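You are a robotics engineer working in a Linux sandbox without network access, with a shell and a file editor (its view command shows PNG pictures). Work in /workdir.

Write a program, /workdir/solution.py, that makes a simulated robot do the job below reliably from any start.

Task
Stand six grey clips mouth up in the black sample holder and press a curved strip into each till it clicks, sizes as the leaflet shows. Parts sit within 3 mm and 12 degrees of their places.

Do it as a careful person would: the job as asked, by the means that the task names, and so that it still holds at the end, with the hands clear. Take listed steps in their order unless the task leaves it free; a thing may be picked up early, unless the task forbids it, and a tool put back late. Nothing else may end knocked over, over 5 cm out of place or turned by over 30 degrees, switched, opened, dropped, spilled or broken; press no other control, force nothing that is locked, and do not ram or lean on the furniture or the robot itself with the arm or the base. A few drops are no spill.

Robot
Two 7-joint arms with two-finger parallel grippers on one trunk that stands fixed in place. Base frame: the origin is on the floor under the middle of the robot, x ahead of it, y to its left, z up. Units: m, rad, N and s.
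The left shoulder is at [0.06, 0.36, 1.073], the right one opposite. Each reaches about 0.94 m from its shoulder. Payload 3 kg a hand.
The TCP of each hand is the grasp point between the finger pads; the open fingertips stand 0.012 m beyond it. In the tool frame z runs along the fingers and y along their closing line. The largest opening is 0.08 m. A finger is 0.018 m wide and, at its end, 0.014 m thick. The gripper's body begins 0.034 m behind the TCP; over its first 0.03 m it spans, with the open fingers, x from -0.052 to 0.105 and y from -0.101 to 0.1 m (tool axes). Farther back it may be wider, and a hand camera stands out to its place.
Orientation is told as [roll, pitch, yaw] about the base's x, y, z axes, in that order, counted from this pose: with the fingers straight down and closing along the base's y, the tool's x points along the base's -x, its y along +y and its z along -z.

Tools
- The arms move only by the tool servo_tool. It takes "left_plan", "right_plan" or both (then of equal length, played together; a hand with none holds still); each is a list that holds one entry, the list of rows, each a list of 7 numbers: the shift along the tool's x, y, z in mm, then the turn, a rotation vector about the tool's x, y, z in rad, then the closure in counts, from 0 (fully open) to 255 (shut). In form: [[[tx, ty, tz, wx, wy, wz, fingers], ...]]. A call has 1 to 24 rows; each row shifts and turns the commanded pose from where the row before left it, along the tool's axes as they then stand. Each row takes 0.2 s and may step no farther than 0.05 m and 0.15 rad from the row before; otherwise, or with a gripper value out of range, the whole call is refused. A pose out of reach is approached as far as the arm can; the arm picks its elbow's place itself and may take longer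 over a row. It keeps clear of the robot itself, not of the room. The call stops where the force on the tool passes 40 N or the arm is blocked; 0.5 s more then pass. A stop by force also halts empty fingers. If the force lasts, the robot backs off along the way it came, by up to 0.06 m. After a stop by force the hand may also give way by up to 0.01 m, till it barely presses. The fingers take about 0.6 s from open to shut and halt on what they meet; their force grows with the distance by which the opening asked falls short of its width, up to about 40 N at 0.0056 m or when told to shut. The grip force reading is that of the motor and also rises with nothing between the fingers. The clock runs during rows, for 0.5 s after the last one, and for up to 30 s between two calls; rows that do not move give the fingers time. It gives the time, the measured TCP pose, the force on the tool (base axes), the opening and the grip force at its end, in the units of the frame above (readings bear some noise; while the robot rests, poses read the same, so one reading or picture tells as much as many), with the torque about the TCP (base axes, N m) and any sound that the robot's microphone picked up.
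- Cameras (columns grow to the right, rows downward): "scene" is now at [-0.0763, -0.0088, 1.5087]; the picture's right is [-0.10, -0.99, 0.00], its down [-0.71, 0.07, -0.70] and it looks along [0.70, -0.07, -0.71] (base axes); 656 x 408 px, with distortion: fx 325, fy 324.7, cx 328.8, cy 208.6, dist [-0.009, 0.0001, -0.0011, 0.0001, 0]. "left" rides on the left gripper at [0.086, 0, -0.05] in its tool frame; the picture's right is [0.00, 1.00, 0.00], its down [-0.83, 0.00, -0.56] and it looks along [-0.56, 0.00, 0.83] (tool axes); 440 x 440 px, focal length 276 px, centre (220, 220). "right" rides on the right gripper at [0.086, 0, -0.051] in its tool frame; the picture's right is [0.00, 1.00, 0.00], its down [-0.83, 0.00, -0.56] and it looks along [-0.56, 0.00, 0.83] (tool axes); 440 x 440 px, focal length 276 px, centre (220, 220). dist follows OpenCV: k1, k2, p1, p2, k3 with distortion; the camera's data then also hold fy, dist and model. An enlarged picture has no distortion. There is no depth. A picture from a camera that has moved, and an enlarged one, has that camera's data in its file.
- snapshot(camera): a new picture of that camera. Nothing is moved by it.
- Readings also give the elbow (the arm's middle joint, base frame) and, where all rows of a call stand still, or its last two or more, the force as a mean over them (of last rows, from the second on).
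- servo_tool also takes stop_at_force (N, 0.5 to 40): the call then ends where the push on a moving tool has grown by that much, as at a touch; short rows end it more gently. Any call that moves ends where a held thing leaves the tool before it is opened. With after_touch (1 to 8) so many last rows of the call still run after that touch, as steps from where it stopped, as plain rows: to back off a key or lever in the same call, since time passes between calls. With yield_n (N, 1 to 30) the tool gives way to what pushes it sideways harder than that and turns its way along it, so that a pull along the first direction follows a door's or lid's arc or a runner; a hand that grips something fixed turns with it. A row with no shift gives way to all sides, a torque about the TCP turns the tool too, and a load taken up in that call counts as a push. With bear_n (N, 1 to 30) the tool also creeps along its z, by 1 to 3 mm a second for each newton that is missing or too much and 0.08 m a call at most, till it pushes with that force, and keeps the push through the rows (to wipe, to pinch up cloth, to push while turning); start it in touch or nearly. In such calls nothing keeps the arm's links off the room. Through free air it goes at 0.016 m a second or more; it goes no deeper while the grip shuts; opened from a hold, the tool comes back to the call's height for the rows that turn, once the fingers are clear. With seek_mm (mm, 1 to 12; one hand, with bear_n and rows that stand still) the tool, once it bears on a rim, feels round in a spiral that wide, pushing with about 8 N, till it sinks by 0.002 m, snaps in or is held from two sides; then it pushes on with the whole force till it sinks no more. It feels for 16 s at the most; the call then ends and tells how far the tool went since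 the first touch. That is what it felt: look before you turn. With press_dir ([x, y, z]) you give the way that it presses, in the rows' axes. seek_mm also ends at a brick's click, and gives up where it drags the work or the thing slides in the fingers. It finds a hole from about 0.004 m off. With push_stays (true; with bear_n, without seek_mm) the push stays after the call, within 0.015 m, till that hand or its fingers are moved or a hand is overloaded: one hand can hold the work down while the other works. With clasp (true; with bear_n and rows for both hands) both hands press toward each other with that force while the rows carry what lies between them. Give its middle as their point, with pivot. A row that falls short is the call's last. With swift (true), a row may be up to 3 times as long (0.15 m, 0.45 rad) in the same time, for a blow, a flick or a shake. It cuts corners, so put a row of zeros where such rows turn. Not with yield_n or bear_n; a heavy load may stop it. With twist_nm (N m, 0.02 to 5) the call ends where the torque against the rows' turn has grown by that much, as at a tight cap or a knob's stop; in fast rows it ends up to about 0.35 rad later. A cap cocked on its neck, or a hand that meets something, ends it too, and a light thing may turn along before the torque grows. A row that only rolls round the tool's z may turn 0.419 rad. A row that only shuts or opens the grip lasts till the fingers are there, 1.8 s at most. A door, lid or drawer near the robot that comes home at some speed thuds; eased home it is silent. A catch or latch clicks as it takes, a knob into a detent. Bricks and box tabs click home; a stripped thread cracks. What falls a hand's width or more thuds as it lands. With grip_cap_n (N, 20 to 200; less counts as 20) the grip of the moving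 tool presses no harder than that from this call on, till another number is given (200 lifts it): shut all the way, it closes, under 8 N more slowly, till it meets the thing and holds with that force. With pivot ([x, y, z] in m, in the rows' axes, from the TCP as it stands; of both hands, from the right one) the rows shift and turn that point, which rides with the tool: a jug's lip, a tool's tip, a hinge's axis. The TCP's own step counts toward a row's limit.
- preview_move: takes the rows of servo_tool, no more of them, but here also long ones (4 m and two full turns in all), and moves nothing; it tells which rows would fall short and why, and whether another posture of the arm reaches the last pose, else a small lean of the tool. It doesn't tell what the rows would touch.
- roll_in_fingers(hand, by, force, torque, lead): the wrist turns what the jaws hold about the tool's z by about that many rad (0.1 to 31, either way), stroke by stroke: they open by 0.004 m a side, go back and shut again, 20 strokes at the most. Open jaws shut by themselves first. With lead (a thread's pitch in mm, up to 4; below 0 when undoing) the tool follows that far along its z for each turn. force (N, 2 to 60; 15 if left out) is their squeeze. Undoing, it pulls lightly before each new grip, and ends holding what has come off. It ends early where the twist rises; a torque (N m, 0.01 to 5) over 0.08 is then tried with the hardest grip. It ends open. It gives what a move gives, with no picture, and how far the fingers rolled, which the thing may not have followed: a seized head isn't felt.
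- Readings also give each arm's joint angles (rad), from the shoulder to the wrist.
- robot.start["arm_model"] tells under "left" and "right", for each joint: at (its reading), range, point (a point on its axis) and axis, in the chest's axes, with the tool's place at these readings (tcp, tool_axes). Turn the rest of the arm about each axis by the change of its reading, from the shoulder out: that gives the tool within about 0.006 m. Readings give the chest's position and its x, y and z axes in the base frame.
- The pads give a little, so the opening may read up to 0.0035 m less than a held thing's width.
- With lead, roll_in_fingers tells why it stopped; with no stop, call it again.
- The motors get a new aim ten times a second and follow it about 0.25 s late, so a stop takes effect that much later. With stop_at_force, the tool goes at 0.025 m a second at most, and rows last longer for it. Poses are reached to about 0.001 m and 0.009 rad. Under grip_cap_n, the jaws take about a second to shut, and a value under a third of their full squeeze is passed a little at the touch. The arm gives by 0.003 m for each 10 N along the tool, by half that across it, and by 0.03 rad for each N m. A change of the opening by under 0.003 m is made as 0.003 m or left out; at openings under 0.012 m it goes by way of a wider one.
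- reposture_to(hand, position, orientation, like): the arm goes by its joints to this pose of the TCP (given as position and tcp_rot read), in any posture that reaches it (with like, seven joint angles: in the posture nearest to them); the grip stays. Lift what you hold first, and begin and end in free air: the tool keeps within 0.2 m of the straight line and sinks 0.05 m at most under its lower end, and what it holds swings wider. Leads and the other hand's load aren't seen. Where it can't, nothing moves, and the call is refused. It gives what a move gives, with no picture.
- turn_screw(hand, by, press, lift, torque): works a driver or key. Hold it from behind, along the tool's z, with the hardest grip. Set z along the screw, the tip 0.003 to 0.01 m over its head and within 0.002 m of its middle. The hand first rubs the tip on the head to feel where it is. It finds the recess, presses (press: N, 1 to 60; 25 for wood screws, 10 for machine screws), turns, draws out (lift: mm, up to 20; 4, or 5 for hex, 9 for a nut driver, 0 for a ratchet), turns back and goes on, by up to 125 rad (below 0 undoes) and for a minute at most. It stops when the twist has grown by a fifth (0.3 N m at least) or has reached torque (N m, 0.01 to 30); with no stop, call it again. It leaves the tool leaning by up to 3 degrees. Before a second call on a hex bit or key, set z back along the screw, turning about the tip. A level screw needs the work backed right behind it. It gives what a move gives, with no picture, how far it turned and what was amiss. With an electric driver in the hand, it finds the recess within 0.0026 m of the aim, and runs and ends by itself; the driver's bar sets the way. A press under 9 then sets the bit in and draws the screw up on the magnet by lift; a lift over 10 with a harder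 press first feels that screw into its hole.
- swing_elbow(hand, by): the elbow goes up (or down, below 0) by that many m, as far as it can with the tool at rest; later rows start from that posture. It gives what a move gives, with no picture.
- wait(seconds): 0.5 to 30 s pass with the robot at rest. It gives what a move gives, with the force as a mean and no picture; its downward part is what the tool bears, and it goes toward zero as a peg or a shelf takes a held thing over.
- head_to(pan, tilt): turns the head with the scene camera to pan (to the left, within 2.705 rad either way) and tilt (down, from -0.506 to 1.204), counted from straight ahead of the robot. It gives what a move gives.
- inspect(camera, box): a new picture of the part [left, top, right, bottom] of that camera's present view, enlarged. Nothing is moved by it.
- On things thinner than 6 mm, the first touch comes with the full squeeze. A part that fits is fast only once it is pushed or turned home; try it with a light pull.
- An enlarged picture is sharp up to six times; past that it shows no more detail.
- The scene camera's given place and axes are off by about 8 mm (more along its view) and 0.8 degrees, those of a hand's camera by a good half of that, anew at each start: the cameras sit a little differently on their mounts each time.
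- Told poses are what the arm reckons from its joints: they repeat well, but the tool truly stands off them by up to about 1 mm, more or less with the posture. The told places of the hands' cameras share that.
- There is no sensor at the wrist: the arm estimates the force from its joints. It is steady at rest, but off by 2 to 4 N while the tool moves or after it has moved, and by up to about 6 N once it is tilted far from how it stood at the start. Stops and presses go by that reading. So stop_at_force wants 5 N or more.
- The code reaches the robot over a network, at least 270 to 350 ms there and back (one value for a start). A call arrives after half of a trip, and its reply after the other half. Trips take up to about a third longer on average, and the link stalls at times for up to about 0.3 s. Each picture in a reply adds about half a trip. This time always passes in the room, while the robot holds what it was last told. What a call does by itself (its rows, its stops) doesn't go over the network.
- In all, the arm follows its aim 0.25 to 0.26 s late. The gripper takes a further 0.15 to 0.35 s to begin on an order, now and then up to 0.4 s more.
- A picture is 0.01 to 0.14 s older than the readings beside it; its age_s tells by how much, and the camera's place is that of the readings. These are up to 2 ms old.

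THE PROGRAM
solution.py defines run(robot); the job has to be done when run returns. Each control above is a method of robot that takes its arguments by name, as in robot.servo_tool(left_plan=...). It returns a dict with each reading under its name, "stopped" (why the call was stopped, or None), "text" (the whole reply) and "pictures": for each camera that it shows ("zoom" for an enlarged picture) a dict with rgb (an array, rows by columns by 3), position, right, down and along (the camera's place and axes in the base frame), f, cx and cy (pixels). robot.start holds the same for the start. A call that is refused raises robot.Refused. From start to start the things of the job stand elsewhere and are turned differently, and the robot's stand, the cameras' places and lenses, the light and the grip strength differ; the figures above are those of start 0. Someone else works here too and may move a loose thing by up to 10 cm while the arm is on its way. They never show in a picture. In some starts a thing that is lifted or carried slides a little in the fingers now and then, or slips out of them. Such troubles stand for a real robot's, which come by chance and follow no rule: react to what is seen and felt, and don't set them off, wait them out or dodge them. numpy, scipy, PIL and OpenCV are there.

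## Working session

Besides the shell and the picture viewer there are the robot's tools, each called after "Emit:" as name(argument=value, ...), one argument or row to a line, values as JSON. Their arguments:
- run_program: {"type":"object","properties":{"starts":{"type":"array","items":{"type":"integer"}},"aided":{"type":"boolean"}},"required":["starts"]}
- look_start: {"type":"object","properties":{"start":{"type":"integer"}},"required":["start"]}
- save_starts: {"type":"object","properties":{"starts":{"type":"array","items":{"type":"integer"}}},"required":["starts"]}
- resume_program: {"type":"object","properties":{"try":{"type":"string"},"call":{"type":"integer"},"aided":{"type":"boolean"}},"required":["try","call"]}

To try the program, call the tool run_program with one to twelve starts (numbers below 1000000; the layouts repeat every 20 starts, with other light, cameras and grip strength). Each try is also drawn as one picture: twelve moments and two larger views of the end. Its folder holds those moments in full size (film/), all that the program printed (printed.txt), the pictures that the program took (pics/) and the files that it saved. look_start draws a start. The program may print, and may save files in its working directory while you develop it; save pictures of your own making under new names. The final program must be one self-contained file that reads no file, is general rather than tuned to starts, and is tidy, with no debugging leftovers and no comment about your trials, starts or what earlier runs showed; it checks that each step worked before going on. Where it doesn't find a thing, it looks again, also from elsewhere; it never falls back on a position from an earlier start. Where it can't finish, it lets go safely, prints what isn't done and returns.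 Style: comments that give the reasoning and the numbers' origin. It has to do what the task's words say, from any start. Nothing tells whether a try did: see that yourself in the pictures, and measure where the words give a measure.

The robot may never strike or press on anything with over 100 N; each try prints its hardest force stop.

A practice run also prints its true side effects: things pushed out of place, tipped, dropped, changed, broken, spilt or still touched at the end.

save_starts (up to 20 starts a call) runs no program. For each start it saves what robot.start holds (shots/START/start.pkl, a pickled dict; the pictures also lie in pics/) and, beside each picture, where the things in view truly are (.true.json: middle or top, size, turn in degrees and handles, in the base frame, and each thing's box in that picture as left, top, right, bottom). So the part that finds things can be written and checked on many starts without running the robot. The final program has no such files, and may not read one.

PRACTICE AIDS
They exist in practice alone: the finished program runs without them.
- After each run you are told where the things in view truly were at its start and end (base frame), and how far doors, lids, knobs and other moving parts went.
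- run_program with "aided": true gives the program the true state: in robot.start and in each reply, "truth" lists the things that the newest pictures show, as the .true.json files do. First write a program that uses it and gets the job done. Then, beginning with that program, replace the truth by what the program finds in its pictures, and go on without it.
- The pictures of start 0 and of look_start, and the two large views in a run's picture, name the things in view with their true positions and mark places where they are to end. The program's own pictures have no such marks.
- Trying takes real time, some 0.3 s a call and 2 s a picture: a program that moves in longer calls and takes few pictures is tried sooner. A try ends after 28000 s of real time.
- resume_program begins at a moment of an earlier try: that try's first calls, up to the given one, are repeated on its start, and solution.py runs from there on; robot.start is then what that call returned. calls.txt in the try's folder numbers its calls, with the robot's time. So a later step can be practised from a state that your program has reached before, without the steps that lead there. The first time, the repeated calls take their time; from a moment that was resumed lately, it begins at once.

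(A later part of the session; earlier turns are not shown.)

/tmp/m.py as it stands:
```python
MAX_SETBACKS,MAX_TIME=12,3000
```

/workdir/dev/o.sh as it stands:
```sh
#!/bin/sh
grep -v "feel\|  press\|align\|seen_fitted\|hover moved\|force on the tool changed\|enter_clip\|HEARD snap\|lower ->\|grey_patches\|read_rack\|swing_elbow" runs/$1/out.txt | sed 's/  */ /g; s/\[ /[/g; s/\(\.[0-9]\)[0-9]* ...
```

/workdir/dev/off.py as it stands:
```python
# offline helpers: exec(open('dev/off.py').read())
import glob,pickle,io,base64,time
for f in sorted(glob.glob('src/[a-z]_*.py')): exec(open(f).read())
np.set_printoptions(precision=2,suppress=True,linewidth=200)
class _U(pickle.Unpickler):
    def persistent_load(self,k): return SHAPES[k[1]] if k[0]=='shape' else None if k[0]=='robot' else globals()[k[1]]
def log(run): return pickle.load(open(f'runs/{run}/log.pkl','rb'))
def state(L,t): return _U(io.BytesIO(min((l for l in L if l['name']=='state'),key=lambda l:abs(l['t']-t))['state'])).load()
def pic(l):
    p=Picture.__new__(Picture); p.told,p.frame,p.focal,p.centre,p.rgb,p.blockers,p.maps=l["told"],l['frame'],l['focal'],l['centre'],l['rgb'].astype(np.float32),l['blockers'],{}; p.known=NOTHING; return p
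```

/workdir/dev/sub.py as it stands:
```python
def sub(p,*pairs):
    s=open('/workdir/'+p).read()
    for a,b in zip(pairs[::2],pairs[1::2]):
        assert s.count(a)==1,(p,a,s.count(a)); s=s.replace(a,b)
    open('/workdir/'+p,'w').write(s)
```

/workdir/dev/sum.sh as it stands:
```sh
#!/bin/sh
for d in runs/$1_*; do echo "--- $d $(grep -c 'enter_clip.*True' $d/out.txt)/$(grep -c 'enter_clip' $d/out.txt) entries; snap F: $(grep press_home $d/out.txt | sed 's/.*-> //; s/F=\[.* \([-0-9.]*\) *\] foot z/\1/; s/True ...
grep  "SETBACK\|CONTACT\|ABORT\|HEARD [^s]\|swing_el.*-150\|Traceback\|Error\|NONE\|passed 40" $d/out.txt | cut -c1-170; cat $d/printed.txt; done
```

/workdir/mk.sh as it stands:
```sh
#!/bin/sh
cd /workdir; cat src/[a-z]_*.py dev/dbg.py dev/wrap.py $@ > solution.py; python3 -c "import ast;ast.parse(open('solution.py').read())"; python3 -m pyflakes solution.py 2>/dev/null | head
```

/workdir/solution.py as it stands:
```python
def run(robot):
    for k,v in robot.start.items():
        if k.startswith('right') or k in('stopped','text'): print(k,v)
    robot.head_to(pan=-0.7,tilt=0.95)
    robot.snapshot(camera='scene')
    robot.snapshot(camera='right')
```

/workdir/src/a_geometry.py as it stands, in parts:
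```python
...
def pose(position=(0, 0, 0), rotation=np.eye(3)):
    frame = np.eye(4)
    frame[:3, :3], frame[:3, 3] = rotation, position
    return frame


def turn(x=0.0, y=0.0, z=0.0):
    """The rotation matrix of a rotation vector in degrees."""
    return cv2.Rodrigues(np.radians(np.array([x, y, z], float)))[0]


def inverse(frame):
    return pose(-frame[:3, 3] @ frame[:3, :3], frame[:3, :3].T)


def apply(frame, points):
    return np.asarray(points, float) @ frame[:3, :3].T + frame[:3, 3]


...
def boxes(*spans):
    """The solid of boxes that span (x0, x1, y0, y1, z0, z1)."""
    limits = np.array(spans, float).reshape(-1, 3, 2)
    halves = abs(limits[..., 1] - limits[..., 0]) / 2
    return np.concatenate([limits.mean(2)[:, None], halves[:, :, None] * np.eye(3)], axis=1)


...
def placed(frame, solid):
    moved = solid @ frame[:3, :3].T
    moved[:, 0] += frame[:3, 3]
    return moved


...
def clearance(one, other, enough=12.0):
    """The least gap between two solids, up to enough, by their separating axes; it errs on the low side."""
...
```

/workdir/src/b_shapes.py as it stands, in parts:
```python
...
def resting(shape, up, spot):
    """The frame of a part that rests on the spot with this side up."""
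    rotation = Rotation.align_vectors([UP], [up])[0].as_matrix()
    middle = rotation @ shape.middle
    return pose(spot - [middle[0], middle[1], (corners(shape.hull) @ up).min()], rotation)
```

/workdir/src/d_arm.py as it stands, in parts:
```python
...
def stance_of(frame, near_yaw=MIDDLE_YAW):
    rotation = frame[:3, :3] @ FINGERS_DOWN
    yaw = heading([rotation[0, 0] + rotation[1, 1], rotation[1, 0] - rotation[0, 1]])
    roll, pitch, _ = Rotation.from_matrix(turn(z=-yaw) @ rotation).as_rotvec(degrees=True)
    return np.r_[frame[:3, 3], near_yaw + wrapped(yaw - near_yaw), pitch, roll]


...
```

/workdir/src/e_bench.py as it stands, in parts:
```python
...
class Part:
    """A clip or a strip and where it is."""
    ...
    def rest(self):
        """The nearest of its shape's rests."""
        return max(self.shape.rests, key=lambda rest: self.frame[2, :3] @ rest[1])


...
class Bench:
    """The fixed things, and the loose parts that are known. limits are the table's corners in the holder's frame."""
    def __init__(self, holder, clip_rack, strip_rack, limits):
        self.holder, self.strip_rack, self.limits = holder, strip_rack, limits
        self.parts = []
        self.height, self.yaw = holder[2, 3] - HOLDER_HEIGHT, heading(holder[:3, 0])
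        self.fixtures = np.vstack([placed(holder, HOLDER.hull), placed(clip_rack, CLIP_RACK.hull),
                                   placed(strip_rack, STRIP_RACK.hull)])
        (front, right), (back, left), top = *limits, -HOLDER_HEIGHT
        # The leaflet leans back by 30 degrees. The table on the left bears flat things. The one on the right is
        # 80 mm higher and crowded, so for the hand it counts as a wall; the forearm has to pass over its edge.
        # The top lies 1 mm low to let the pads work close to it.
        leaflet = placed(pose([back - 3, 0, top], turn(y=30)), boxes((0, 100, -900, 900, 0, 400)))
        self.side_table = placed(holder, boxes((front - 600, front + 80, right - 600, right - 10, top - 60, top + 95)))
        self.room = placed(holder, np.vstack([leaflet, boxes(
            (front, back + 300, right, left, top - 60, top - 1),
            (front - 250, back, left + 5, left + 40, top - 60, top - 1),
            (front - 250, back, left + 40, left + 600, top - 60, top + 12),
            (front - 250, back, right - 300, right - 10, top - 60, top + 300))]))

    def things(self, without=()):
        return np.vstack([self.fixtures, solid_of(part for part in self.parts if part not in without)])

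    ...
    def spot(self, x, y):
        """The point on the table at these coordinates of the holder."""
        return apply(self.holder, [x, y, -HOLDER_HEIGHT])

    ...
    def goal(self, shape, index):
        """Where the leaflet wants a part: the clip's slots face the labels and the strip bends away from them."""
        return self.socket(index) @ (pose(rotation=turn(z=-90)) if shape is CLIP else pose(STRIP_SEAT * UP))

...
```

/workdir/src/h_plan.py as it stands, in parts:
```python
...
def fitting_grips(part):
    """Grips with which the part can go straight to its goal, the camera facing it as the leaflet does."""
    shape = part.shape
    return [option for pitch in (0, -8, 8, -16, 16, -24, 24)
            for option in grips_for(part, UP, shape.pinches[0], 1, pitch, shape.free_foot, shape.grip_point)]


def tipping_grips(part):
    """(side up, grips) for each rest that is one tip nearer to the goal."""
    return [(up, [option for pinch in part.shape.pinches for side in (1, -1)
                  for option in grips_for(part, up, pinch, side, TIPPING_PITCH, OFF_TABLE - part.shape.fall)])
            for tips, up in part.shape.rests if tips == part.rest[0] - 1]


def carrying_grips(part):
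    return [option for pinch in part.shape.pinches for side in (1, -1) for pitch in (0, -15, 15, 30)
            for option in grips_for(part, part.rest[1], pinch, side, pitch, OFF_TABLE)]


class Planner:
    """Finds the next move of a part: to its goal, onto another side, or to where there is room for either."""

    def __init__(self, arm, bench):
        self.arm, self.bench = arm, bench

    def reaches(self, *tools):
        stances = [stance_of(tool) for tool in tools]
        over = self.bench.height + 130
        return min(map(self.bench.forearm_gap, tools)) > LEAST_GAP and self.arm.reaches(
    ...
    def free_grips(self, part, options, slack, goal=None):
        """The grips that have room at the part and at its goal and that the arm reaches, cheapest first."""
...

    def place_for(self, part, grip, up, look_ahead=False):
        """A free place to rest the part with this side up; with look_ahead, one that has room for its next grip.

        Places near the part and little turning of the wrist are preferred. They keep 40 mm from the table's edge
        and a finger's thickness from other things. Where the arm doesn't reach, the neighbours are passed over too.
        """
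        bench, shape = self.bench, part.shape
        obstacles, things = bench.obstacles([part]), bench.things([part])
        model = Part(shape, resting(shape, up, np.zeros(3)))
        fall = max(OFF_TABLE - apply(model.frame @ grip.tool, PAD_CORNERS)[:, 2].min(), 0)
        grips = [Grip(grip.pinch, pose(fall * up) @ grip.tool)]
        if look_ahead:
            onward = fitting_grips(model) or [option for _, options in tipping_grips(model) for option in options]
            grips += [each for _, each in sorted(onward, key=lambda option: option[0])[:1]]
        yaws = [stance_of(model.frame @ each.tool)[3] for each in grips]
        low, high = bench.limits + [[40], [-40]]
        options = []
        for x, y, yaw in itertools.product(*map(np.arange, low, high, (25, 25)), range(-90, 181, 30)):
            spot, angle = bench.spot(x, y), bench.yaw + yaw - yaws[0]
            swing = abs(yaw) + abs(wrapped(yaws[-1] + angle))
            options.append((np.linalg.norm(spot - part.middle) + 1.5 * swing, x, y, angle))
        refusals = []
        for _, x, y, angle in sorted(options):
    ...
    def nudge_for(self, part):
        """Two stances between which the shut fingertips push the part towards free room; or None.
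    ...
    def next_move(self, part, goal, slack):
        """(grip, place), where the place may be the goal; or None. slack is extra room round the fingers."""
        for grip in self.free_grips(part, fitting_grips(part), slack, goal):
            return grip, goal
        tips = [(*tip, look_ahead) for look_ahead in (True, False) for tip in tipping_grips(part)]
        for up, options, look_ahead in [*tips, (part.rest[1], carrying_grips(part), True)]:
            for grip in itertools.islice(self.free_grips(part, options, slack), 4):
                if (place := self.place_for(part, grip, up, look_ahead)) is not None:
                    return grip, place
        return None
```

```bash
cd /workdir; cat > /tmp/t.py <<'E'
exec(open('dev/off.py').read())
import sys,collections
from multiprocessing import Pool
L=log('042_start79'); j=state(L,1392.9); b0=j.bench
class A: 
    def reaches(self,s): return True
def case(k):
    rng=np.random.default_rng(k)
    b=Bench(b0.holder,b0.holder@pose([-70,0,-2]),b0.strip_rack,b0.limits); b.fixtures=b0.fixtures; pl=Planner(A(),b)
    sh=SHAPES[0 if k%2 else rng.integers(1,4)]; ri=rng.integers(len(sh.rests)); up=sh.rests[ri][1]
    f0=pose(b.spot(rng.uniform(-140,100),rng.uniform(-330,150)),turn(z=rng.uniform(0,360)))@resting(sh,up,np.zeros(3))
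    p=Part(sh,f0)
    if clearance(p.solid,b.fixtures)<1: return None
    out=[]
    for fa in (1,0):
        if not fa: b.forearm_gap=lambda t:12
        p.frame=f0; b.parts=[p]; goal=b.goal(sh,3); seq=[]
        for n in range(8):
            m=pl.next_move(p,goal,0)
            if m is None: seq.append('nudge' if pl.nudge_for(p) else 'NONE'); break
            if m[1] is goal: seq.append('goal'); break
            s=stance_of(m[1]@m[0].tool); loc=apply(inverse(b.holder),s[:3])
            seq.append('tip(%d,%d,%d)'%(loc[0],loc[1],round(s[3])) if s[4]<-40 else 'carry(%d,%d)'%(loc[0],loc[1])); p.frame=m[1]
        out.append(seq)
    return k,sh.name,ri,apply(inverse(b.holder),apply(f0,sh.middle)).round(),round(clearance(Part(sh,f0).solid,b.fixtures,40)),out
with Pool(8) as P: R=[r for r in P.map(case,range(400)) if r]
for r in R:
    if r[5][0][-1]!='goal' and (r[5][0][-1]=='NONE' or len(r[5][0])>1 or r[5][1][-1]=='goal'): print(*r)
for i in (0,1): print(sorted(collections.Counter((r[1]=='clip',r[5][i][-1],len(r[5][i])) for r in R).items()))
E
nproc; time OMP_NUM_THREADS=1 OPENBLAS_NUM_THREADS=1 python3 /tmp/t.py
```

```text
2
0 long strip 2 [ -75. -310.   -4.] 40 [['NONE'], ['NONE']]
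24 medium strip 1 [-43. -54.  -4.] 6 [['NONE'], ['NONE']]
43 clip 3 [-129. -320.   -6.] 40 [['NONE'], ['NONE']]
54 short strip 0 [ -16. -292.   -6.] 40 [['NONE'], ['NONE']]
90 medium strip 1 [ 24. -81.  -4.] 2 [['NONE'], ['NONE']]
105 clip 1 [  98. -284.   -1.] 40 [['NONE'], ['NONE']]
114 short strip 2 [-106. -122.   -4.] 10 [['tip(-129,-55,0)', 'nudge'], ['tip(-129,-130,0)', 'carry(-116,-130)', 'goal']]
120 short strip 3 [-126. -209.   -2.] 40 [['tip(-127,-55,0)', 'tip(-128,-55,0)', 'nudge'], ['tip(-127,-205,0)', 'tip(-128,-205,0)', 'carry(-116,-205)', 'goal']]
126 short strip 0 [  86. -298.   -6.] 40 [['NONE'], ['NONE']]
138 medium strip 2 [ 49. -61.  -4.] 11 [['NONE'], ['NONE']]
141 clip 2 [  99. -329.   -1.] 40 [['NONE'], ['NONE']]
152 long strip 0 [ -77. -306.   -4.] 40 [['NONE'], ['NONE']]
160 short strip 2 [   2. -159.   -4.] 5 [['NONE'], ['NONE']]
192 long strip 2 [   5. -326.   -4.] 40 [['NONE'], ['NONE']]
200 short strip 2 [  19. -316.   -4.] 40 [['NONE'], ['NONE']]
214 short strip 0 [ -39. -307.   -6.] 40 [['NONE'], ['NONE']]
229 clip 3 [  80. -327.   -6.] 40 [['NONE'], ['NONE']]
249 clip 4 [ 96. 120.  -6.] 3 [['NONE'], ['NONE']]
256 medium strip 2 [ 97. 147.  -4.] 24 [['NONE'], ['NONE']]
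284 short strip 2 [-136.  -40.   -4.] 24 [['tip(-128,-30,0)', 'nudge'], ['tip(-128,-30,0)', 'nudge']]
299 clip 4 [ -48. -317.   -6.] 40 [['NONE'], ['NONE']]
300 short strip 2 [  -6. -148.   -4.] 8 [['carry(7,-181)', 'tip(-128,-55,0)', 'nudge'], ['carry(-17,-155)', 'tip(-78,-155,0)', 'carry(-66,-155)', 'goal']]
312 short strip 2 [-53. -60.  -4.] 15 [['tip(-128,-55,0)', 'nudge'], ['tip(-128,-55,0)', 'nudge']]
320 short strip 3 [  28. -233.   -2.] 40 [['tip(-127,-80,0)', 'tip(-128,-80,0)', 'nudge'], ['tip(-77,-230,0)', 'tip(-78,-230,0)', 'carry(-66,-230)', 'goal']]
328 short strip 3 [-48.  40.  -2.] 10 [['tip(-129,44,0)', 'tip(-128,44,0)', 'nudge'], ['tip(-129,44,0)', 'tip(-128,44,0)', 'nudge']]
334 medium strip 1 [ -43. -305.   -4.] 40 [['NONE'], ['NONE']]
366 short strip 0 [   8. -318.   -6.] 40 [['NONE'], ['NONE']]
[((False, 'NONE', 1), 14), ((False, 'goal', 1), 10), ((False, 'goal', 2), 20), ((False, 'goal', 3), 39), ((False, 'goal', 4), 25), ((False, 'nudge', 1), 1), ((False, 'nudge', 2), 3), ((False, 'nudge', 3), 4), ((True, 'NONE', 1), 6), ((True, 'goal', 1), 24), ((True, 'goal', 2), 26), ((True, 'goal', 3), 70), ((True, 'goal', 4), 7)]
[((False, 'NONE', 1), 14), ((False, 'goal', 1), 10), ((False, 'goal', 2), 22), ((False, 'goal', 3), 43), ((False, 'goal', 4), 23), ((False, 'nudge', 1), 1), ((False, 'nudge', 2), 2), ((False, 'nudge', 3), 1), ((True, 'NONE', 1), 6), ((True, 'goal', 1), 24), ((True, 'goal', 2), 31), ((True, 'goal', 3), 69), ((True, 'goal', 4), 3)]
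real	1m18.403s
user	2m29.069s
sys	0m5.487s
```

```bash
cd /workdir/dev; cat > /tmp/e.py <<'E'
from sub import sub
sub('src/e_bench.py',
'''        # The leaflet leans back by 30 degrees. The table on the left bears flat things. The one on the right is
        # 80 mm higher and crowded, so for the hand it counts as a wall; the forearm has to pass over its edge.
        # The top lies 1 mm low to let the pads work close to it.
''','''        # The leaflet leans back by 30 degrees. The table on the left bears flat things. The one on the right is
        # 80 mm higher, with an ink pad at its edge and a lamp and bins farther off, which count as a wall.
        # The top lies 1 mm low to let the pads work close to it.
''',
'''        self.room = placed(holder, np.vstack([leaflet, boxes(
            (front, back + 300, right, left, top - 60, top - 1),
            (front - 250, back, left + 5, left + 40, top - 60, top - 1),
            (front - 250, back, left + 40, left + 600, top - 60, top + 12),
            (front - 250, back, right - 300, right - 10, top - 60, top + 300))]))
''','''        self.room = np.vstack([self.side_table, placed(holder, np.vstack([leaflet, boxes(
            (front, back + 300, right, left, top - 60, top - 1),
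            (front - 250, back, left + 5, left + 40, top - 60, top - 1),
            (front - 250, back, left + 40, left + 600, top - 60, top + 12),
            (front - 250, back, right - 400, right - 100, top - 60, top + 300))]))])
''')
E
PYTHONPATH=. python3 /tmp/e.py; cd ..; time OMP_NUM_THREADS=1 OPENBLAS_NUM_THREADS=1 python3 /tmp/t.py | cut -c1-200
```

```text
24 medium strip 1 [-43. -54.  -4.] 6 [['NONE'], ['NONE']]
90 medium strip 1 [ 24. -81.  -4.] 2 [['NONE'], ['NONE']]
114 short strip 2 [-106. -122.   -4.] 10 [['tip(-129,-55,0)', 'nudge'], ['tip(-129,-130,0)', 'goal']]
120 short strip 3 [-126. -209.   -2.] 40 [['tip(-127,-55,0)', 'tip(-128,-55,0)', 'nudge'], ['tip(-127,-205,0)', 'tip(-127,-200,-30)', 'goal']]
138 medium strip 2 [ 49. -61.  -4.] 11 [['NONE'], ['NONE']]
160 short strip 2 [   2. -159.   -4.] 5 [['NONE'], ['NONE']]
249 clip 4 [ 96. 120.  -6.] 3 [['NONE'], ['NONE']]
256 medium strip 2 [ 97. 147.  -4.] 24 [['NONE'], ['NONE']]
284 short strip 2 [-136.  -40.   -4.] 24 [['tip(-128,-30,0)', 'nudge'], ['tip(-128,-130,0)', 'goal']]
300 short strip 2 [  -6. -148.   -4.] 8 [['carry(7,-181)', 'tip(-128,-55,0)', 'nudge'], ['tip(-78,-155,0)', 'goal']]
312 short strip 2 [-53. -60.  -4.] 15 [['tip(-128,-55,0)', 'nudge'], ['tip(-128,-130,0)', 'goal']]
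320 short strip 3 [  28. -233.   -2.] 40 [['tip(-127,-80,0)', 'tip(-128,-80,0)', 'nudge'], ['tip(-77,-230,0)', 'tip(-78,-155,0)', 'goal']]
328 short strip 3 [-48.  40.  -2.] 10 [['tip(-129,44,0)', 'tip(-128,44,0)', 'nudge'], ['tip(-129,44,0)', 'tip(-128,-130,0)', 'goal']]
[((False, 'NONE', 1), 5), ((False, 'goal', 1), 10), ((False, 'goal', 2), 24), ((False, 'goal', 3), 42), ((False, 'goal', 4), 26), ((False, 'nudge', 1), 2), ((False, 'nudge', 2), 3), ((False, 'nudge', 
[((False, 'NONE', 1), 5), ((False, 'goal', 1), 12), ((False, 'goal', 2), 35), ((False, 'goal', 3), 52), ((False, 'goal', 4), 10), ((False, 'nudge', 1), 2), ((True, 'NONE', 1), 1), ((True, 'goal', 1), 
real	1m4.825s
user	2m0.618s
sys	0m5.864s
```

```bash
cd /workdir/dev; cat > /tmp/e.py <<'E'
from sub import sub
sub('src/h_plan.py',
'''class Planner:
''','''def onward_grips(part):
    return fitting_grips(part) or [option for _, options in tipping_grips(part) for option in options]


class Planner:
''',
'''    def place_for(self, part, grip, up, look_ahead=False):
        """A free place to rest the part with this side up; with look_ahead, one that has room for its next grip.
''','''    def place_for(self, part, grip, up, next_grips=None):
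        """A free place to rest the part with this side up, with room for the best of the next_grips of it there.
''',
'''        if look_ahead:
            onward = fitting_grips(model) or [option for _, options in tipping_grips(model) for option in options]
            grips += [each for _, each in sorted(onward, key=lambda option: option[0])[:1]]
''','''        if next_grips:
            grips += [each for _, each in sorted(next_grips(model), key=lambda option: option[0])[:1]]
''',
'''        tips = [(*tip, look_ahead) for look_ahead in (True, False) for tip in tipping_grips(part)]
        for up, options, look_ahead in [*tips, (part.rest[1], carrying_grips(part), True)]:
            for grip in itertools.islice(self.free_grips(part, options, slack), 4):
                if (place := self.place_for(part, grip, up, look_ahead)) is not None:
''','''        tips = [(*tip, next_grips) for next_grips in (onward_grips, carrying_grips, None) for tip in tipping_grips(part)]
        for up, options, next_grips in [*tips, (part.rest[1], carrying_grips(part), onward_grips)]:
            for grip in itertools.islice(self.free_grips(part, options, slack), 4):
                if (place := self.place_for(part, grip, up, next_grips)) is not None:
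''')
E
PYTHONPATH=. python3 /tmp/e.py; cd ..; sed -i 's/for fa in (1,0)/for fa in (1,)/; s/ or r\[5\]\[1\]\[-1\]==.goal.//; s/for i in (0,1)/for i in (0,)/' /tmp/t.py; time OMP_NUM_THREADS=1 OPENBLAS_NUM_THREADS=1 python3 /tmp/t.py | cut -c1-500
```

```text
24 medium strip 1 [-43. -54.  -4.] 6 [['NONE']]
90 medium strip 1 [ 24. -81.  -4.] 2 [['NONE']]
138 medium strip 2 [ 49. -61.  -4.] 11 [['NONE']]
160 short strip 2 [   2. -159.   -4.] 5 [['NONE']]
249 clip 4 [ 96. 120.  -6.] 3 [['NONE']]
256 medium strip 2 [ 97. 147.  -4.] 24 [['NONE']]
[((False, 'NONE', 1), 5), ((False, 'goal', 1), 10), ((False, 'goal', 2), 25), ((False, 'goal', 3), 45), ((False, 'goal', 4), 29), ((False, 'nudge', 1), 2), ((True, 'NONE', 1), 1), ((True, 'goal', 1), 25), ((True, 'goal', 2), 26), ((True, 'goal', 3), 74), ((True, 'goal', 4), 7)]
real	0m41.147s
user	1m16.797s
sys	0m3.339s
```

```bash
cd /workdir; ./mk.sh /tmp/m.py; python3 dev/lint.py
```

```text
unused ['_', 'run']
undefined set()
line 1446 121         tips = [(*tip, next_grips) for next_grips in (onward
blank lines before ----||def pose(position=(0, 0, 0), rotat
blank lines before ----||def boxes(*spans):|    """The soli
1732 lines
```

Emit:
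run_program(
  starts=[79,72,62,99],
)

```text
start 79: the program ran to its end; ended at 770 s after 681 calls; force stops 0; side effects: sh clip5 on the floor; picture: runs/044_start79/film.png
truly, at the start (base frame, m): upright grey clip middle [0.612, -0.225, 0.75], turned -42.0 degrees; upright grey clip middle [0.622, -0.323, 0.747], turned -67.0 degrees; upright grey clip middle [0.651, -0.011, 0.747], turned -139.0 degrees; upright grey clip middle [0.577, 0.068, 0.747], turned 28.0 degrees; upright grey clip middle [0.57, -0.21, 0.742], turned 94.0 degrees; upright grey clip middle [0.525, -0.251, 0.747], turned -60.0 degrees; short sample strip middle [0.712, -0.154, 0.762], turned -90.0 degrees; short sample strip middle [0.712, -0.046, 0.762], turned -90.0 degrees; medium sample strip middle [0.717, -0.19, 0.765], turned -90.0 degrees; medium sample strip middle [0.717, -0.082, 0.765], turned -90.0 degrees; long sample strip middle [0.725, -0.01, 0.768], turned -90.0 degrees; long sample strip middle [0.725, -0.118, 0.768], turned -90.0 degrees; yellow packet middle [0.7, 0.252, 0.75], turned -85.0 degrees; white sample box left lid wing middle [0.61, 0.252, 0.741], turned to 0.0 degrees (shut 90.0, open 0.0); orange packet middle [0.7, 0.34, 0.75], turned -94.0 degrees; white sample box left back ear middle [0.62, 0.356, 0.741], turned to 0.0 degrees (shut 90.0, open 0.0)
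truly, at the end (base frame, m): upright grey clip middle [0.61, -0.154, 0.755], turned -89.0 degrees; upright grey clip middle [0.61, -0.082, 0.755], turned -89.0 degrees; upright grey clip middle [0.61, -0.01, 0.755], turned -90.0 degrees; upright grey clip middle [0.61, -0.046, 0.755], turned -90.0 degrees; upright grey clip middle [0.61, -0.118, 0.755], turned -90.0 degrees; short sample strip middle [0.712, -0.154, 0.762], turned -90.0 degrees; short sample strip middle [0.712, -0.046, 0.762], turned -90.0 degrees; medium sample strip middle [0.717, -0.19, 0.765], turned -90.0 degrees; medium sample strip middle [0.717, -0.082, 0.765], turned -90.0 degrees; long sample strip middle [0.725, -0.01, 0.768], turned -90.0 degrees; long sample strip middle [0.725, -0.118, 0.768], turned -90.0 degrees; white sample box right side middle [0.369, 0.462, 0.741], turned to 0.0 degrees (shut 90.0, open 0.0); white sample box right back ear middle [0.37, 0.356, 0.741], turned to 0.0 degrees (shut 90.0, open 0.0); white sample box middle [0.495, 0.462, 0.741], turned -180.0 degrees; white sample box back wall middle [0.495, 0.356, 0.741], turned to -0.0 degrees (shut 90.0, open 0.0); white sample box right front ear middle [0.369, 0.569, 0.741], turned to -0.0 degrees (shut 90.0, open 0.0)
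truly, parts that move: white sample box left lid wing turns from 90 (shut) to 0 (open) degrees: 0 at the start, 0 to 0 on the way, 0 at the end; white sample box left back ear turns from 90 (shut) to 0 (open) degrees: 0 at the start, 0 to 0 on the way, 0 at the end; white sample box right side turns from 90 (shut) to 0 (open) degrees: 0 at the start, 0 to 0 on the way, 0 at the end; white sample box right back ear turns from 90 (shut) to 0 (open) degrees: 0 at the start, 0 to 0 on the way, 0 at the end; white sample box back wall turns from 90 (shut) to 0 (open) degrees: -0 at the start, -0 to -0 on the way, -0 at the end; white sample box lid flap turns from 90 (shut) to 0 (open) degrees: 0 at the start, 0 to 0 on the way, 0 at the end; white sample box lid turns from 90 (shut) to 0 (open) degrees: 0 at the start, 0 to 0 on the way, 0 at the end; white sample box right front ear turns from 90 (shut) to 0 (open) degrees: -0 at the start, -0 to -0 on the way, -0 at the end

start 72: the program ran to its end; ended at 1049 s after 813 calls; force stops 1, the hardest at 40 N; side effects: none; picture: runs/044_start72/film.png
truly, at the start (base frame, m): upright grey clip middle [0.526, 0.047, 0.747], turned 32.0 degrees; upright grey clip middle [0.616, -0.036, 0.747], turned -66.0 degrees; upright grey clip middle [0.616, -0.144, 0.747], turned -55.0 degrees; upright grey clip middle [0.547, -0.114, 0.755], turned -102.0 degrees; upright grey clip middle [0.602, -0.27, 0.747], turned 31.0 degrees; short sample strip middle [0.662, -0.154, 0.762], turned -90.0 degrees; short sample strip middle [0.662, -0.046, 0.762], turned -90.0 degrees; medium sample strip middle [0.667, -0.19, 0.765], turned -90.0 degrees; medium sample strip middle [0.667, -0.082, 0.765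], turned -90.0 degrees; long sample strip middle [0.675, -0.01, 0.768], turned -90.0 degrees; long sample strip middle [0.675, -0.118, 0.768], turned -90.0 degrees; white sample box left lid wing middle [0.56, 0.252, 0.741], turned to 0.0 degrees (shut 90.0, open 0.0); yellow packet middle [0.65, 0.252, 0.75], turned -85.0 degrees; orange packet middle [0.65, 0.34, 0.75], turned -94.0 degrees; white sample box lid middle [0.445, 0.255, 0.741], turned to 0.0 degrees (shut 90.0, open 0.0); white sample box lid flap middle [0.445, 0.159, 0.741], turned to 0.0 degrees (shut 90.0, open 0.0)
truly, at the end (base frame, m): upright grey clip middle [0.56, -0.19, 0.755], turned -90.0 degrees; upright grey clip middle [0.561, -0.154, 0.755], turned -90.0 degrees; upright grey clip middle [0.56, -0.046, 0.755], turned -90.0 degrees; upright grey clip middle [0.561, -0.082, 0.755], turned -90.0 degrees; upright grey clip middle [0.56, -0.01, 0.755], turned -90.0 degrees; upright grey clip middle [0.561, -0.118, 0.755], turned -90.0 degrees; short sample strip middle [0.566, -0.046, 0.766], turned -90.0 degrees; short sample strip middle [0.566, -0.01, 0.766], turned -90.0 degrees; medium sample strip middle [0.575, -0.118, 0.768], turned -90.0 degrees; medium sample strip middle [0.575, -0.082, 0.768], turned -90.0 degrees; long sample strip middle [0.598, -0.086, 0.744], turned -162.0 degrees; long sample strip middle [0.583, -0.154, 0.77], turned -90.0 degrees; leaflet middle [0.794, -0.13, 0.873], turned -90.0 degrees; white sample box middle [0.445, 0.462, 0.741], turned -180.0 degrees; white sample box back wall middle [0.445, 0.356, 0.741], turned to -0.0 degrees (shut 90.0, open 0.0); white sample box right side middle [0.319, 0.462, 0.741], turned to 0.0 degrees (shut 90.0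, open 0.0)
truly, parts that move: white sample box left lid wing turns from 90 (shut) to 0 (open) degrees: 0 at the start, 0 to 0 on the way, 0 at the end; white sample box lid turns from 90 (shut) to 0 (open) degrees: 0 at the start, 0 to 0 on the way, 0 at the end; white sample box lid flap turns from 90 (shut) to 0 (open) degrees: 0 at the start, 0 to 0 on the way, 0 at the end; white sample box back wall turns from 90 (shut) to 0 (open) degrees: -0 at the start, -0 to -0 on the way, -0 at the end; white sample box right side turns from 90 (shut) to 0 (open) degrees: 0 at the start, 0 to 0 on the way, 0 at the end; white sample box right back ear turns from 90 (shut) to 0 (open) degrees: 0 at the start, 0 to 0 on the way, 0 at the end; white sample box front wall turns from 90 (shut) to 0 (open) degrees: -0 at the start, -0 to -0 on the way, -0 at the end; white sample box right lid wing turns from 90 (shut) to 0 (open) degrees: 0 at the start, 0 to 0 on the way, 0 at the end

start 62: the program ran to its end; ended at 738 s after 544 calls; force stops 0; side effects: none; picture: runs/044_start62/film.png
truly, at the start (base frame, m): upright grey clip middle [0.579, 0.019, 0.747], turned 179.0 degrees; upright grey clip middle [0.575, -0.317, 0.747], turned -142.0 degrees; upright grey clip middle [0.711, -0.372, 0.747], turned 24.0 degrees; upright grey clip middle [0.691, -0.057, 0.742], turned -90.0 degrees; upright grey clip middle [0.691, -0.139, 0.742], turned 74.0 degrees; upright grey clip middle [0.714, -0.16, 0.747], turned 38.0 degrees; short sample strip middle [0.762, -0.204, 0.762], turned -90.0 degrees; short sample strip middle [0.762, -0.096, 0.762], turned -90.0 degrees; medium sample strip middle [0.767, -0.24, 0.765], turned -90.0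 degrees; medium sample strip middle [0.767, -0.132, 0.765], turned -90.0 degrees; long sample strip middle [0.775, -0.06, 0.768], turned -90.0 degrees; long sample strip middle [0.775, -0.168, 0.768], turned -90.0 degrees; white sample box lid flap middle [0.545, 0.109, 0.741], turned to 0.0 degrees (shut 90.0, open 0.0); white sample box lid middle [0.545, 0.205, 0.741], turned to 0.0 degrees (shut 90.0, open 0.0); white sample box right lid wing middle [0.43, 0.202, 0.741], turned to 0.0 degrees (shut 90.0, open 0.0); white sample box left lid wing middle [0.66, 0.202, 0.741], turned to 0.0 degrees (shut 90.0, open 0.0)
truly, at the end (base frame, m): upright grey clip middle [0.66, -0.06, 0.755], turned -90.0 degrees; upright grey clip middle [0.661, -0.132, 0.755], turned -90.0 degrees; upright grey clip middle [0.66, -0.168, 0.755], turned -90.0 degrees; upright grey clip middle [0.661, -0.24, 0.755], turned -90.0 degrees; upright grey clip middle [0.661, -0.204, 0.755], turned -90.0 degrees; upright grey clip middle [0.66, -0.096, 0.755], turned -90.0 degrees; short sample strip middle [0.666, -0.096, 0.766], turned -90.0 degrees; short sample strip middle [0.666, -0.06, 0.766], turned -90.0 degrees; medium sample strip middle [0.672, -0.167, 0.77], turned -89.0 degrees; medium sample strip middle [0.675, -0.132, 0.768], turned -90.0 degrees; long sample strip middle [0.683, -0.24, 0.77], turned -90.0 degrees; long sample strip middle [0.683, -0.204, 0.77], turned -90.0 degrees; leaflet middle [0.899, -0.183, 0.873], turned -90.0 degrees; white sample box lid flap middle [0.545, 0.109, 0.741], turned to 0.0 degrees (shut 90.0, open 0.0); white sample box right side middle [0.419, 0.412, 0.741], turned to 0.0 degrees (shut 90.0, open 0.0); white sample box right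 front ear middle [0.419, 0.519, 0.741], turned to -0.0 degrees (shut 90.0, open 0.0)
truly, parts that move: white sample box lid flap turns from 90 (shut) to 0 (open) degrees: 0 at the start, 0 to 0 on the way, 0 at the end; white sample box lid turns from 90 (shut) to 0 (open) degrees: 0 at the start, 0 to 0 on the way, 0 at the end; white sample box right lid wing turns from 90 (shut) to 0 (open) degrees: 0 at the start, 0 to 0 on the way, 0 at the end; white sample box left lid wing turns from 90 (shut) to 0 (open) degrees: 0 at the start, 0 to 0 on the way, 0 at the end; white sample box right side turns from 90 (shut) to 0 (open) degrees: 0 at the start, 0 to 0 on the way, 0 at the end; white sample box right front ear turns from 90 (shut) to 0 (open) degrees: -0 at the start, -0 to -0 on the way, -0 at the end; white sample box right back ear turns from 90 (shut) to 0 (open) degrees: 0 at the start, 0 to 0 on the way, 0 at the end

start 99: the program ran to its end; ended at 697 s after 520 calls; force stops 0; side effects: none; picture: runs/044_start99/film.png
truly, at the start (base frame, m): upright grey clip middle [0.612, -0.224, 0.75], turned -42.0 degrees; upright grey clip middle [0.622, -0.323, 0.747], turned -67.0 degrees; upright grey clip middle [0.651, -0.01, 0.747], turned -139.0 degrees; upright grey clip middle [0.577, 0.068, 0.747], turned 28.0 degrees; upright grey clip middle [0.57, -0.21, 0.742], turned 94.0 degrees; upright grey clip middle [0.525, -0.251, 0.747], turned -60.0 degrees; short sample strip middle [0.712, -0.154, 0.762], turned -90.0 degrees; short sample strip middle [0.712, -0.046, 0.762], turned -90.0 degrees; medium sample strip middle [0.717, -0.19, 0.765], turned -90.0 degrees; medium sample strip middle [0.717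, -0.082, 0.765], turned -90.0 degrees; long sample strip middle [0.725, -0.01, 0.768], turned -90.0 degrees; long sample strip middle [0.725, -0.118, 0.768], turned -90.0 degrees; white sample box lid flap middle [0.495, 0.16, 0.741], turned to 0.0 degrees (shut 90.0, open 0.0); white sample box lid middle [0.495, 0.256, 0.741], turned to 0.0 degrees (shut 90.0, open 0.0); white sample box left lid wing middle [0.61, 0.253, 0.741], turned to 0.0 degrees (shut 90.0, open 0.0); ink pad middle [0.41, -0.598, 0.828], turned -180.0 degrees
truly, at the end (base frame, m): upright grey clip middle [0.611, -0.189, 0.755], turned -90.0 degrees; upright grey clip middle [0.611, -0.118, 0.755], turned -90.0 degrees; upright grey clip middle [0.61, -0.01, 0.755], turned -90.0 degrees; upright grey clip middle [0.61, -0.046, 0.755], turned -90.0 degrees; upright grey clip middle [0.611, -0.154, 0.755], turned -90.0 degrees; upright grey clip middle [0.611, -0.082, 0.755], turned -90.0 degrees; short sample strip middle [0.616, -0.046, 0.766], turned -91.0 degrees; short sample strip middle [0.616, -0.01, 0.766], turned -90.0 degrees; medium sample strip middle [0.625, -0.118, 0.768], turned -90.0 degrees; medium sample strip middle [0.625, -0.082, 0.768], turned -90.0 degrees; long sample strip middle [0.633, -0.19, 0.77], turned -91.0 degrees; long sample strip middle [0.633, -0.154, 0.77], turned -90.0 degrees; leaflet middle [0.844, -0.13, 0.873], turned -90.0 degrees; white sample box right side middle [0.369, 0.462, 0.741], turned to 0.0 degrees (shut 90.0, open 0.0); white sample box right back ear middle [0.369, 0.357, 0.741], turned to 0.0 degrees (shut 90.0, open 0.0); white sample box lid flap middle [0.495, 0.16, 0.741], turned to 0.0 degrees (shut 90.0, open 0.0)
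truly, parts that move: white sample box lid flap turns from 90 (shut) to 0 (open) degrees: 0 at the start, 0 to 0 on the way, 0 at the end; white sample box lid turns from 90 (shut) to 0 (open) degrees: 0 at the start, 0 to 0 on the way, 0 at the end; white sample box left lid wing turns from 90 (shut) to 0 (open) degrees: 0 at the start, 0 to 0 on the way, 0 at the end; white sample box right side turns from 90 (shut) to 0 (open) degrees: 0 at the start, 0 to 0 on the way, 0 at the end; white sample box right back ear turns from 90 (shut) to 0 (open) degrees: 0 at the start, 0 to 0 on the way, 0 at the end; white sample box back wall turns from 90 (shut) to 0 (open) degrees: -0 at the start, -0 to -0 on the way, -0 at the end
```

```bash
cd /workdir; dev/sum.sh 044
```

```text
--- runs/044_start62 6/6 entries; snap F: 27.4 0.9 |15.7 1.5 |15.2 1.5 | 1.4 |0.9 2.1 |10.5 1.9 |
--- runs/044_start72 5/5 entries; snap F: 26.8 1.0 |17.8 1.7 |12.6 1.7 |10.5 1.7 |0.9 1.7 |
 610.4 SETBACK the right arm was stopped: stopped in row 9 (right hand): the held thing left the tool; the commanded pose is now the measured one q 0.95
 638.0 next_move -> long strip at [601.61 -85.85 743.73] up=[ 0.  1. -0.] yaw=143 slack 1.5: NONE (0.7s)
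 638.0 next_move -> long strip at [601.61 -85.85 743.73] up=[ 0.  1. -0.] yaw=143 slack 0: NONE (0.3s)
 638.0 SETBACK no long strip is found that the hand can take q 0.65/59 rival 0 n=2
 666.9 next_move -> long strip at [601.35 -86.03 743.73] up=[ 0.  1. -0.] yaw=143 slack 3.0: NONE (0.6s)
 666.9 next_move -> long strip at [601.35 -86.03 743.73] up=[ 0.  1. -0.] yaw=143 slack 0: NONE (0.3s)
 666.9 SETBACK no long strip is found that the hand can take q 0.66/64 rival 0 n=2
 695.5 next_move -> long strip at [601.25 -86.09 743.73] up=[ 0.  1. -0.] yaw=142 slack 4.5: NONE (0.6s)
 695.5 next_move -> long strip at [601.25 -86.09 743.73] up=[ 0.  1. -0.] yaw=142 slack 0: NONE (0.3s)
 695.5 SETBACK no long strip is found that the hand can take q 0.71/92 rival 0 n=2
 724.3 next_move -> long strip at [601.61 -84.93 743.73] up=[-0.  1.  0.] yaw=143 slack 4.5: NONE (0.6s)
 724.3 next_move -> long strip at [601.61 -84.93 743.73] up=[-0.  1.  0.] yaw=143 slack 0: NONE (0.3s)
 724.3 SETBACK no long strip is found that the hand can take q 0.68/75 rival 0 n=2
 814.7 next_move -> long strip at [601.82 -85.63 743.73] up=[ 0.  1. -0.] yaw=143 slack 4.5: NONE (0.7s)
 814.7 next_move -> long strip at [601.82 -85.63 743.73] up=[ 0.  1. -0.] yaw=143 slack 0: NONE (0.2s)
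 814.7 SETBACK no long strip is found that the hand can take q 0.71/88 rival 0 n=2
 843.1 next_move -> long strip at [601.39 -85.83 743.73] up=[ 0.  1. -0.] yaw=142 slack 4.5: NONE (0.6s)
 843.1 next_move -> long strip at [601.39 -85.83 743.73] up=[ 0.  1. -0.] yaw=142 slack 0: NONE (0.3s)
 843.1 SETBACK no long strip is found that the hand can take q 0.74/103 rival 0 n=2
 872.1 next_move -> long strip at [601.66 -85.5  743.73] up=[ 0.  1. -0.] yaw=143 slack 4.5: NONE (0.7s)
 872.1 next_move -> long strip at [601.66 -85.5  743.73] up=[ 0.  1. -0.] yaw=143 slack 0: NONE (0.3s)
 872.1 SETBACK no long strip is found that the hand can take q 0.65/55 rival 0 n=2
 902.9 next_move -> long strip at [601.42 -85.61 743.73] up=[ 0.  1. -0.] yaw=143 slack 4.5: NONE (1.4s)
 902.9 next_move -> long strip at [601.42 -85.61 743.73] up=[ 0.  1. -0.] yaw=143 slack 0: NONE (0.9s)
 902.9 SETBACK no long strip is found that the hand can take q 0.62/42 rival 0 n=2
 935.6 next_move -> long strip at [601.43 -85.95 743.73] up=[ 0.  1. -0.] yaw=143 slack 4.5: NONE (1.0s)
 935.6 next_move -> long strip at [601.43 -85.95 743.73] up=[ 0.  1. -0.] yaw=143 slack 0: NONE (0.4s)
 935.6 SETBACK no long strip is found that the hand can take q 0.69/80 rival 0 n=2
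 968.6 next_move -> long strip at [601.22 -86.09 743.73] up=[ 0.  1. -0.] yaw=143 slack 4.5: NONE (0.7s)
 968.6 next_move -> long strip at [601.22 -86.09 743.73] up=[ 0.  1. -0.] yaw=143 slack 0: NONE (0.3s)
 968.6 SETBACK no long strip is found that the hand can take q 0.69/81 rival 0 n=2
1048.9 next_move -> long strip at [601.55 -85.99 743.73] up=[ 0.  1. -0.] yaw=143 slack 4.5: NONE (0.7s)
1048.9 next_move -> long strip at [601.55 -85.99 743.73] up=[ 0.  1. -0.] yaw=143 slack 0: NONE (0.3s)
1048.9 SETBACK no long strip is found that the hand can take q 0.70/85 rival 0 n=2
1048.9 ABORT setbacks
--- runs/044_start79 0/0 entries; snap F: 
 229.9 SETBACK the right arm was stopped: stopped in row 5 (right hand): the held thing left the tool; the commanded pose is now the measured one q 0.85
 348.0 SETBACK the right arm was stopped: stopped in row 4 (right hand): the held thing left the tool; the commanded pose is now the measured one q 0.92
 349.5 HEARD thud, thud
 585.1 SETBACK no clip is found that the hand can take q 0.81
 605.3 SETBACK no clip is found that the hand can take q 0.81
 625.1 SETBACK no clip is found that the hand can take q 0.81
 645.2 SETBACK no clip is found that the hand can take q 0.81
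 665.1 SETBACK no clip is found that the hand can take q 0.81
 685.1 SETBACK no clip is found that the hand can take q 0.81
 704.8 SETBACK no clip is found that the hand can take q 0.81
 725.4 SETBACK no clip is found that the hand can take q 0.81
 745.0 SETBACK no clip is found that the hand can take q 0.81
 765.6 SETBACK no clip is found that the hand can take q 0.81
 765.6 ABORT setbacks
--- runs/044_start99 6/6 entries; snap F: 21.7 1.3 |19.9 1.4 |0.6 1.9 |1.1 1.5 |2.3 2.3 | 1.4 |
 312.9 swing_elbow -> (-150, [-1.068, 1.061, 1.4, 2.396, -1.318, 1.096, 0.754]) (0.0s)
```

```bash
cd /workdir; dev/o.sh 044_start79 230 | sed -n 1,45p; echo; dev/o.sh 044_start72 230 | grep -B8 -A8 "^ 610.4 SETBACK"; echo; grep -h "held thing left\|opening .* for\|not felt" runs/0[2-4]*/out.txt | grep -v SETBACK | wc -l
```

```text
 13.2 find_bench -> [609.2 -98.6 748.1] yaw -0.1 lim [-158. -369.5 137.9 190.6] mount [2.7 1.6 7.4 -0.2 0.1 0.0] (0.7s)
 13.2 == STEP clip 0
 21.8 read_row -> [('l', 0.9), ('s', 0.9), ('m', 0.9), ('l', 0.9), ('s', 0.9), ('m', 0.9)] (2.8s)
 41.0 examine -> [611.7 -222.2 745.1] => clip at [611.0 -223.8 751.0] up=[-0.0 1. -0.0] yaw=-43 q=0.8/360 rival 224 n=2 (3.1s)
 60.5 examine -> [568.4 -208.4 745.1] => clip at [568.8 -210.1 742.3] up=[0. -1. 0.] yaw=93 q=0.9/574 rival 531 n=3 (8.9s)
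 72.5 examine -> [577.5 72.7 745.1] => clip at [575.6 68.7 747.0] up=[-0. 0. 1.] yaw=27 q=0.9/353 rival 261 n=2 (3.3s)
 83.5 examine -> [620.5 -322.3 745.1] => clip at [620.8 -322.1 747.0] up=[-0. 0. 1.] yaw=-67 q=0.9/366 rival 331 n=2 (3.6s)
 94.6 examine -> [653.7 -5.5 745.1] => clip at [649.6 -9.7 747.0] up=[-0. -0. 1.] yaw=-139 q=0.8/341 rival 234 n=2 (3.8s)
 105.8 examine -> [523.7 -250.3 745.1] => clip at [524.5 -250.9 747.0] up=[-0. 0. 1.] yaw=-60 q=0.9/359 rival 327 n=2 (4.9s)
 105.8 next_move -> clip at [611.0 -223.8 751.0] up=[-0.0 1. -0.0] yaw=-43 slack 0.0: w=13.9 pick [611.5 -224.5 762.2 -42.9 4.4 1.2] to [515.7 -302.9 753.5 89.8 0. -0. ] (0.3s)
 126.4 pick -> q=0.8 [609.8 -223.8 751.0] w=13.3 dev [-0.2 0. -0.2 0. 0.0 0. ]
 142.1 == STEP clip 0
 142.1 next_move -> clip at [649.6 -9.7 747.0] up=[-0. -0. 1.] yaw=-139 slack 0.0: w=14.4 pick [653.0 -13.6 760.4 -49.3 -8. 0. ] to GOAL (0.1s)
 157.0 pick -> q=0.8 [648.9 -11.0 747.0] w=13.3 dev [-0.6 0. -1.6 0. -0.0 0. ]
 174.5 STOP right [614.5 -9.4 770.2] [0.9 0.1 1.2] it sank and bears again, or is held from two sides; the commande
 174.5 SEEK foot [-1.3 0.2 -0. ] F [0.9 0.1 1.2] stance [-1.3 0.2 -5.3 -0.0 -0.0 0.0] | ['stopped', 'text', 'time', 'the right tool went since the first touch', 'chest position', 'chest axes', 'head pan, tilt', 'stopped in row 2 (
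 179.0 == STEP clip 1
 179.0 next_move -> clip at [575.6 68.7 747.0] up=[-0. 0. 1.] yaw=27 slack 0.0: w=14.4 pick [575.6 68.7 760.3 117.3 -0. 0. ] to GOAL (0.0s)
 194.4 pick -> q=0.9 [574.5 71.3 747.0] w=13.7 dev [-0.2 0. -0.4 0. 0.0 0. ]
 216.2 == STEP clip 2
 216.2 next_move -> clip at [524.5 -250.9 747.0] up=[-0. 0. 1.] yaw=-60 slack 0.0: w=14.4 pick [524.5 -250.9 760.3 29.7 -0. 0. ] to GOAL (0.0s)
 227.9 pick -> q=0.8 [525.0 -250.8 747.0] w=13.7 dev [-0.6 0. 0.6 0. 0.1 0. ]
 229.9 STOP right [571.9 -134.6 776.9] [1.3 -0.3 0.2] the held thing left the tool; the commanded pose is now the meas
 229.9 SETBACK the right arm was stopped: stopped in row 5 (right hand): the held thing left the tool; the commanded pose is now the measured one q 0.8
 232.8 == STEP clip 2
 254.8 examine -> [550.9 -194.9 745.1] => clip at [551.4 -196.5 742.3] up=[-0. -1. -0.] yaw=-98 q=0.8/525 rival 489 n=3 (8.8s)
 254.8 next_move -> clip at [620.8 -322.1 747.0] up=[-0. 0. 1.] yaw=-67 slack 1.5: w=14.4 pick [620.8 -322.1 760.3 22.5 -0. 0. ] to GOAL (0.0s)
 272.4 pick -> q=0.8 [621.6 -321.9 747.0] w=13.7 dev [0.1 0. 0.3 0. -0.1 0. ]
 293.3 == STEP clip 3
 293.3 next_move -> clip at [551.4 -196.5 742.3] up=[-0. -1. -0.] yaw=-98 slack 0.0: w=14.4 pick [550.4 -196.3 753.5 -8.1 0. 0. ] to [490. -202.9 753.5 -0.1 -0. -0. ] (0.1s)
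 305.6 pick -> q=0.9 [552.2 -196.9 742.3] w=13.3 dev [0.1 0. -0.2 0. 0.2 0. ]
 317.9 == STEP clip 3
 317.9 next_move -> clip at [568.8 -210.1 742.3] up=[0. -1. 0.] yaw=93 slack 0.0: w=14.4 pick [561.6 -210.6 754.1 183.4 44. -0. ] to [479.3 -152.8 754.3 -0.1 -46. -0. ] (0.1s)
 338.2 pick -> q=0.9 [568.1 -208.6 742.3] w=13.3 dev [0.8 0. -1.1 0. 0.3 0. ]
 348.0 STOP right [492.1 -162.4 850.3] [0.3 0.1 0.4] the held thing left the tool; the commanded pose is now the meas
 348.0 SETBACK the right arm was stopped: stopped in row 4 (right hand): the held thing left the tool; the commanded pose is now the measured one q 0.9
 349.5 HEARD thud, thud
 351.3 == STEP clip 3
 405.8 examine -> [514.6 -291.2 745.1] => None q=nothing n=3 (55.9s)
 405.8 next_move -> clip at [491. -202.9 742.3] up=[0. -1. 0.] yaw=-90 slack 1.5: w=14.4 pick [498.2 -202.9 754.1 -0.1 44. -0. ] to [479.2 -202.8 754.3 -0.1 -46. -0. ] (0.1s)
 448.8 pick -> q=0.9 [490.5 -200.8 742.3] w=13.3 dev [1.6 0. -0.8 0. 0.0 0. ]
 467.1 == STEP clip 3
 467.1 next_move -> clip at [491. -202.9 747.0] up=[0. 0. 1.] yaw=-90 slack 1.5: w=14.4 pick [491. -202.9 760.3 -0.1 0. 0. ] to GOAL (0.0s)
 477.0 pick -> q=0.8 [490.0 -202.5 747.0] w=13.7 dev [-0.0 0. 0.0 0. 0.1 0. ]
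 495.4 STOP right [609.1 -118.5 768.1] [0.2 -0.5 0.5] it sank and bears again, or is held from two sides; the commande

 556.2 == STEP long strip 4
 556.2 next_move -> long strip at [674.9 -117.7 770.1] up=[-0.0 -0. 1. ] yaw=-0 slack 0.0: w=7.4 pick [660.2 -117.6 773.8 -0.1 3. -0. ] to GOAL (0.0s)
 569.0 pick -> q=1.0 [674.7 -118.1 770.1] w=7.3 dev [-0.0 0. -0.1 0. -0.0 0. ]
 591.2 press_home -> True F=[-1.2 -0.1 0.9] foot z 1.7 (0.0s)
 595.4 == STEP long strip 5
 595.4 next_move -> long strip at [675.1 -9.7 770.1] up=[-0.0 -0. 1. ] yaw=-0 slack 0.0: w=7.4 pick [659.5 -9.6 774.6 -0.1 -5. -0. ] to GOAL (0.0s)
 607.7 pick -> q=0.9 [675.2 -10.0 770.1] w=7.3 dev [-0.8 0. -0.0 0. 0.1 0. ]
 610.4 STOP right [578.6 -141. 835. ] [-0.5 1.7 -0.4] the held thing left the tool; the commanded pose is now the meas
 610.4 SETBACK the right arm was stopped: stopped in row 9 (right hand): the held thing left the tool; the commanded pose is now the measured one q 0.9
 613.2 == STEP long strip 5
 619.6 read_row -> [('s', 0.2), ('s', 0.1), ('s', 0.1), ('m', 0.2), ('s', 0.2), ('s', 0.2)] (3.4s)
 638.0 examine -> [611.2 -98.0 745.0] => long strip at [601.6 -85.8 743.7] up=[0. 1. -0.] yaw=143 q=0.9/232 rival 102 n=2 (1.7s)
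 638.0 next_move -> long strip at [601.6 -85.8 743.7] up=[0. 1. -0.] yaw=143 slack 1.5: NONE (0.7s)
 638.0 next_move -> long strip at [601.6 -85.8 743.7] up=[0. 1. -0.] yaw=143 slack 0: NONE (0.3s)
 638.0 nudge_for -> long strip at [601.6 -85.8 743.7] up=[0. 1. -0.] yaw=143 None (0.5s)
 638.0 SETBACK no long strip is found that the hand can take q 0.6/59 rival 0 n=2
 638.0 == STEP long strip 5

28
```

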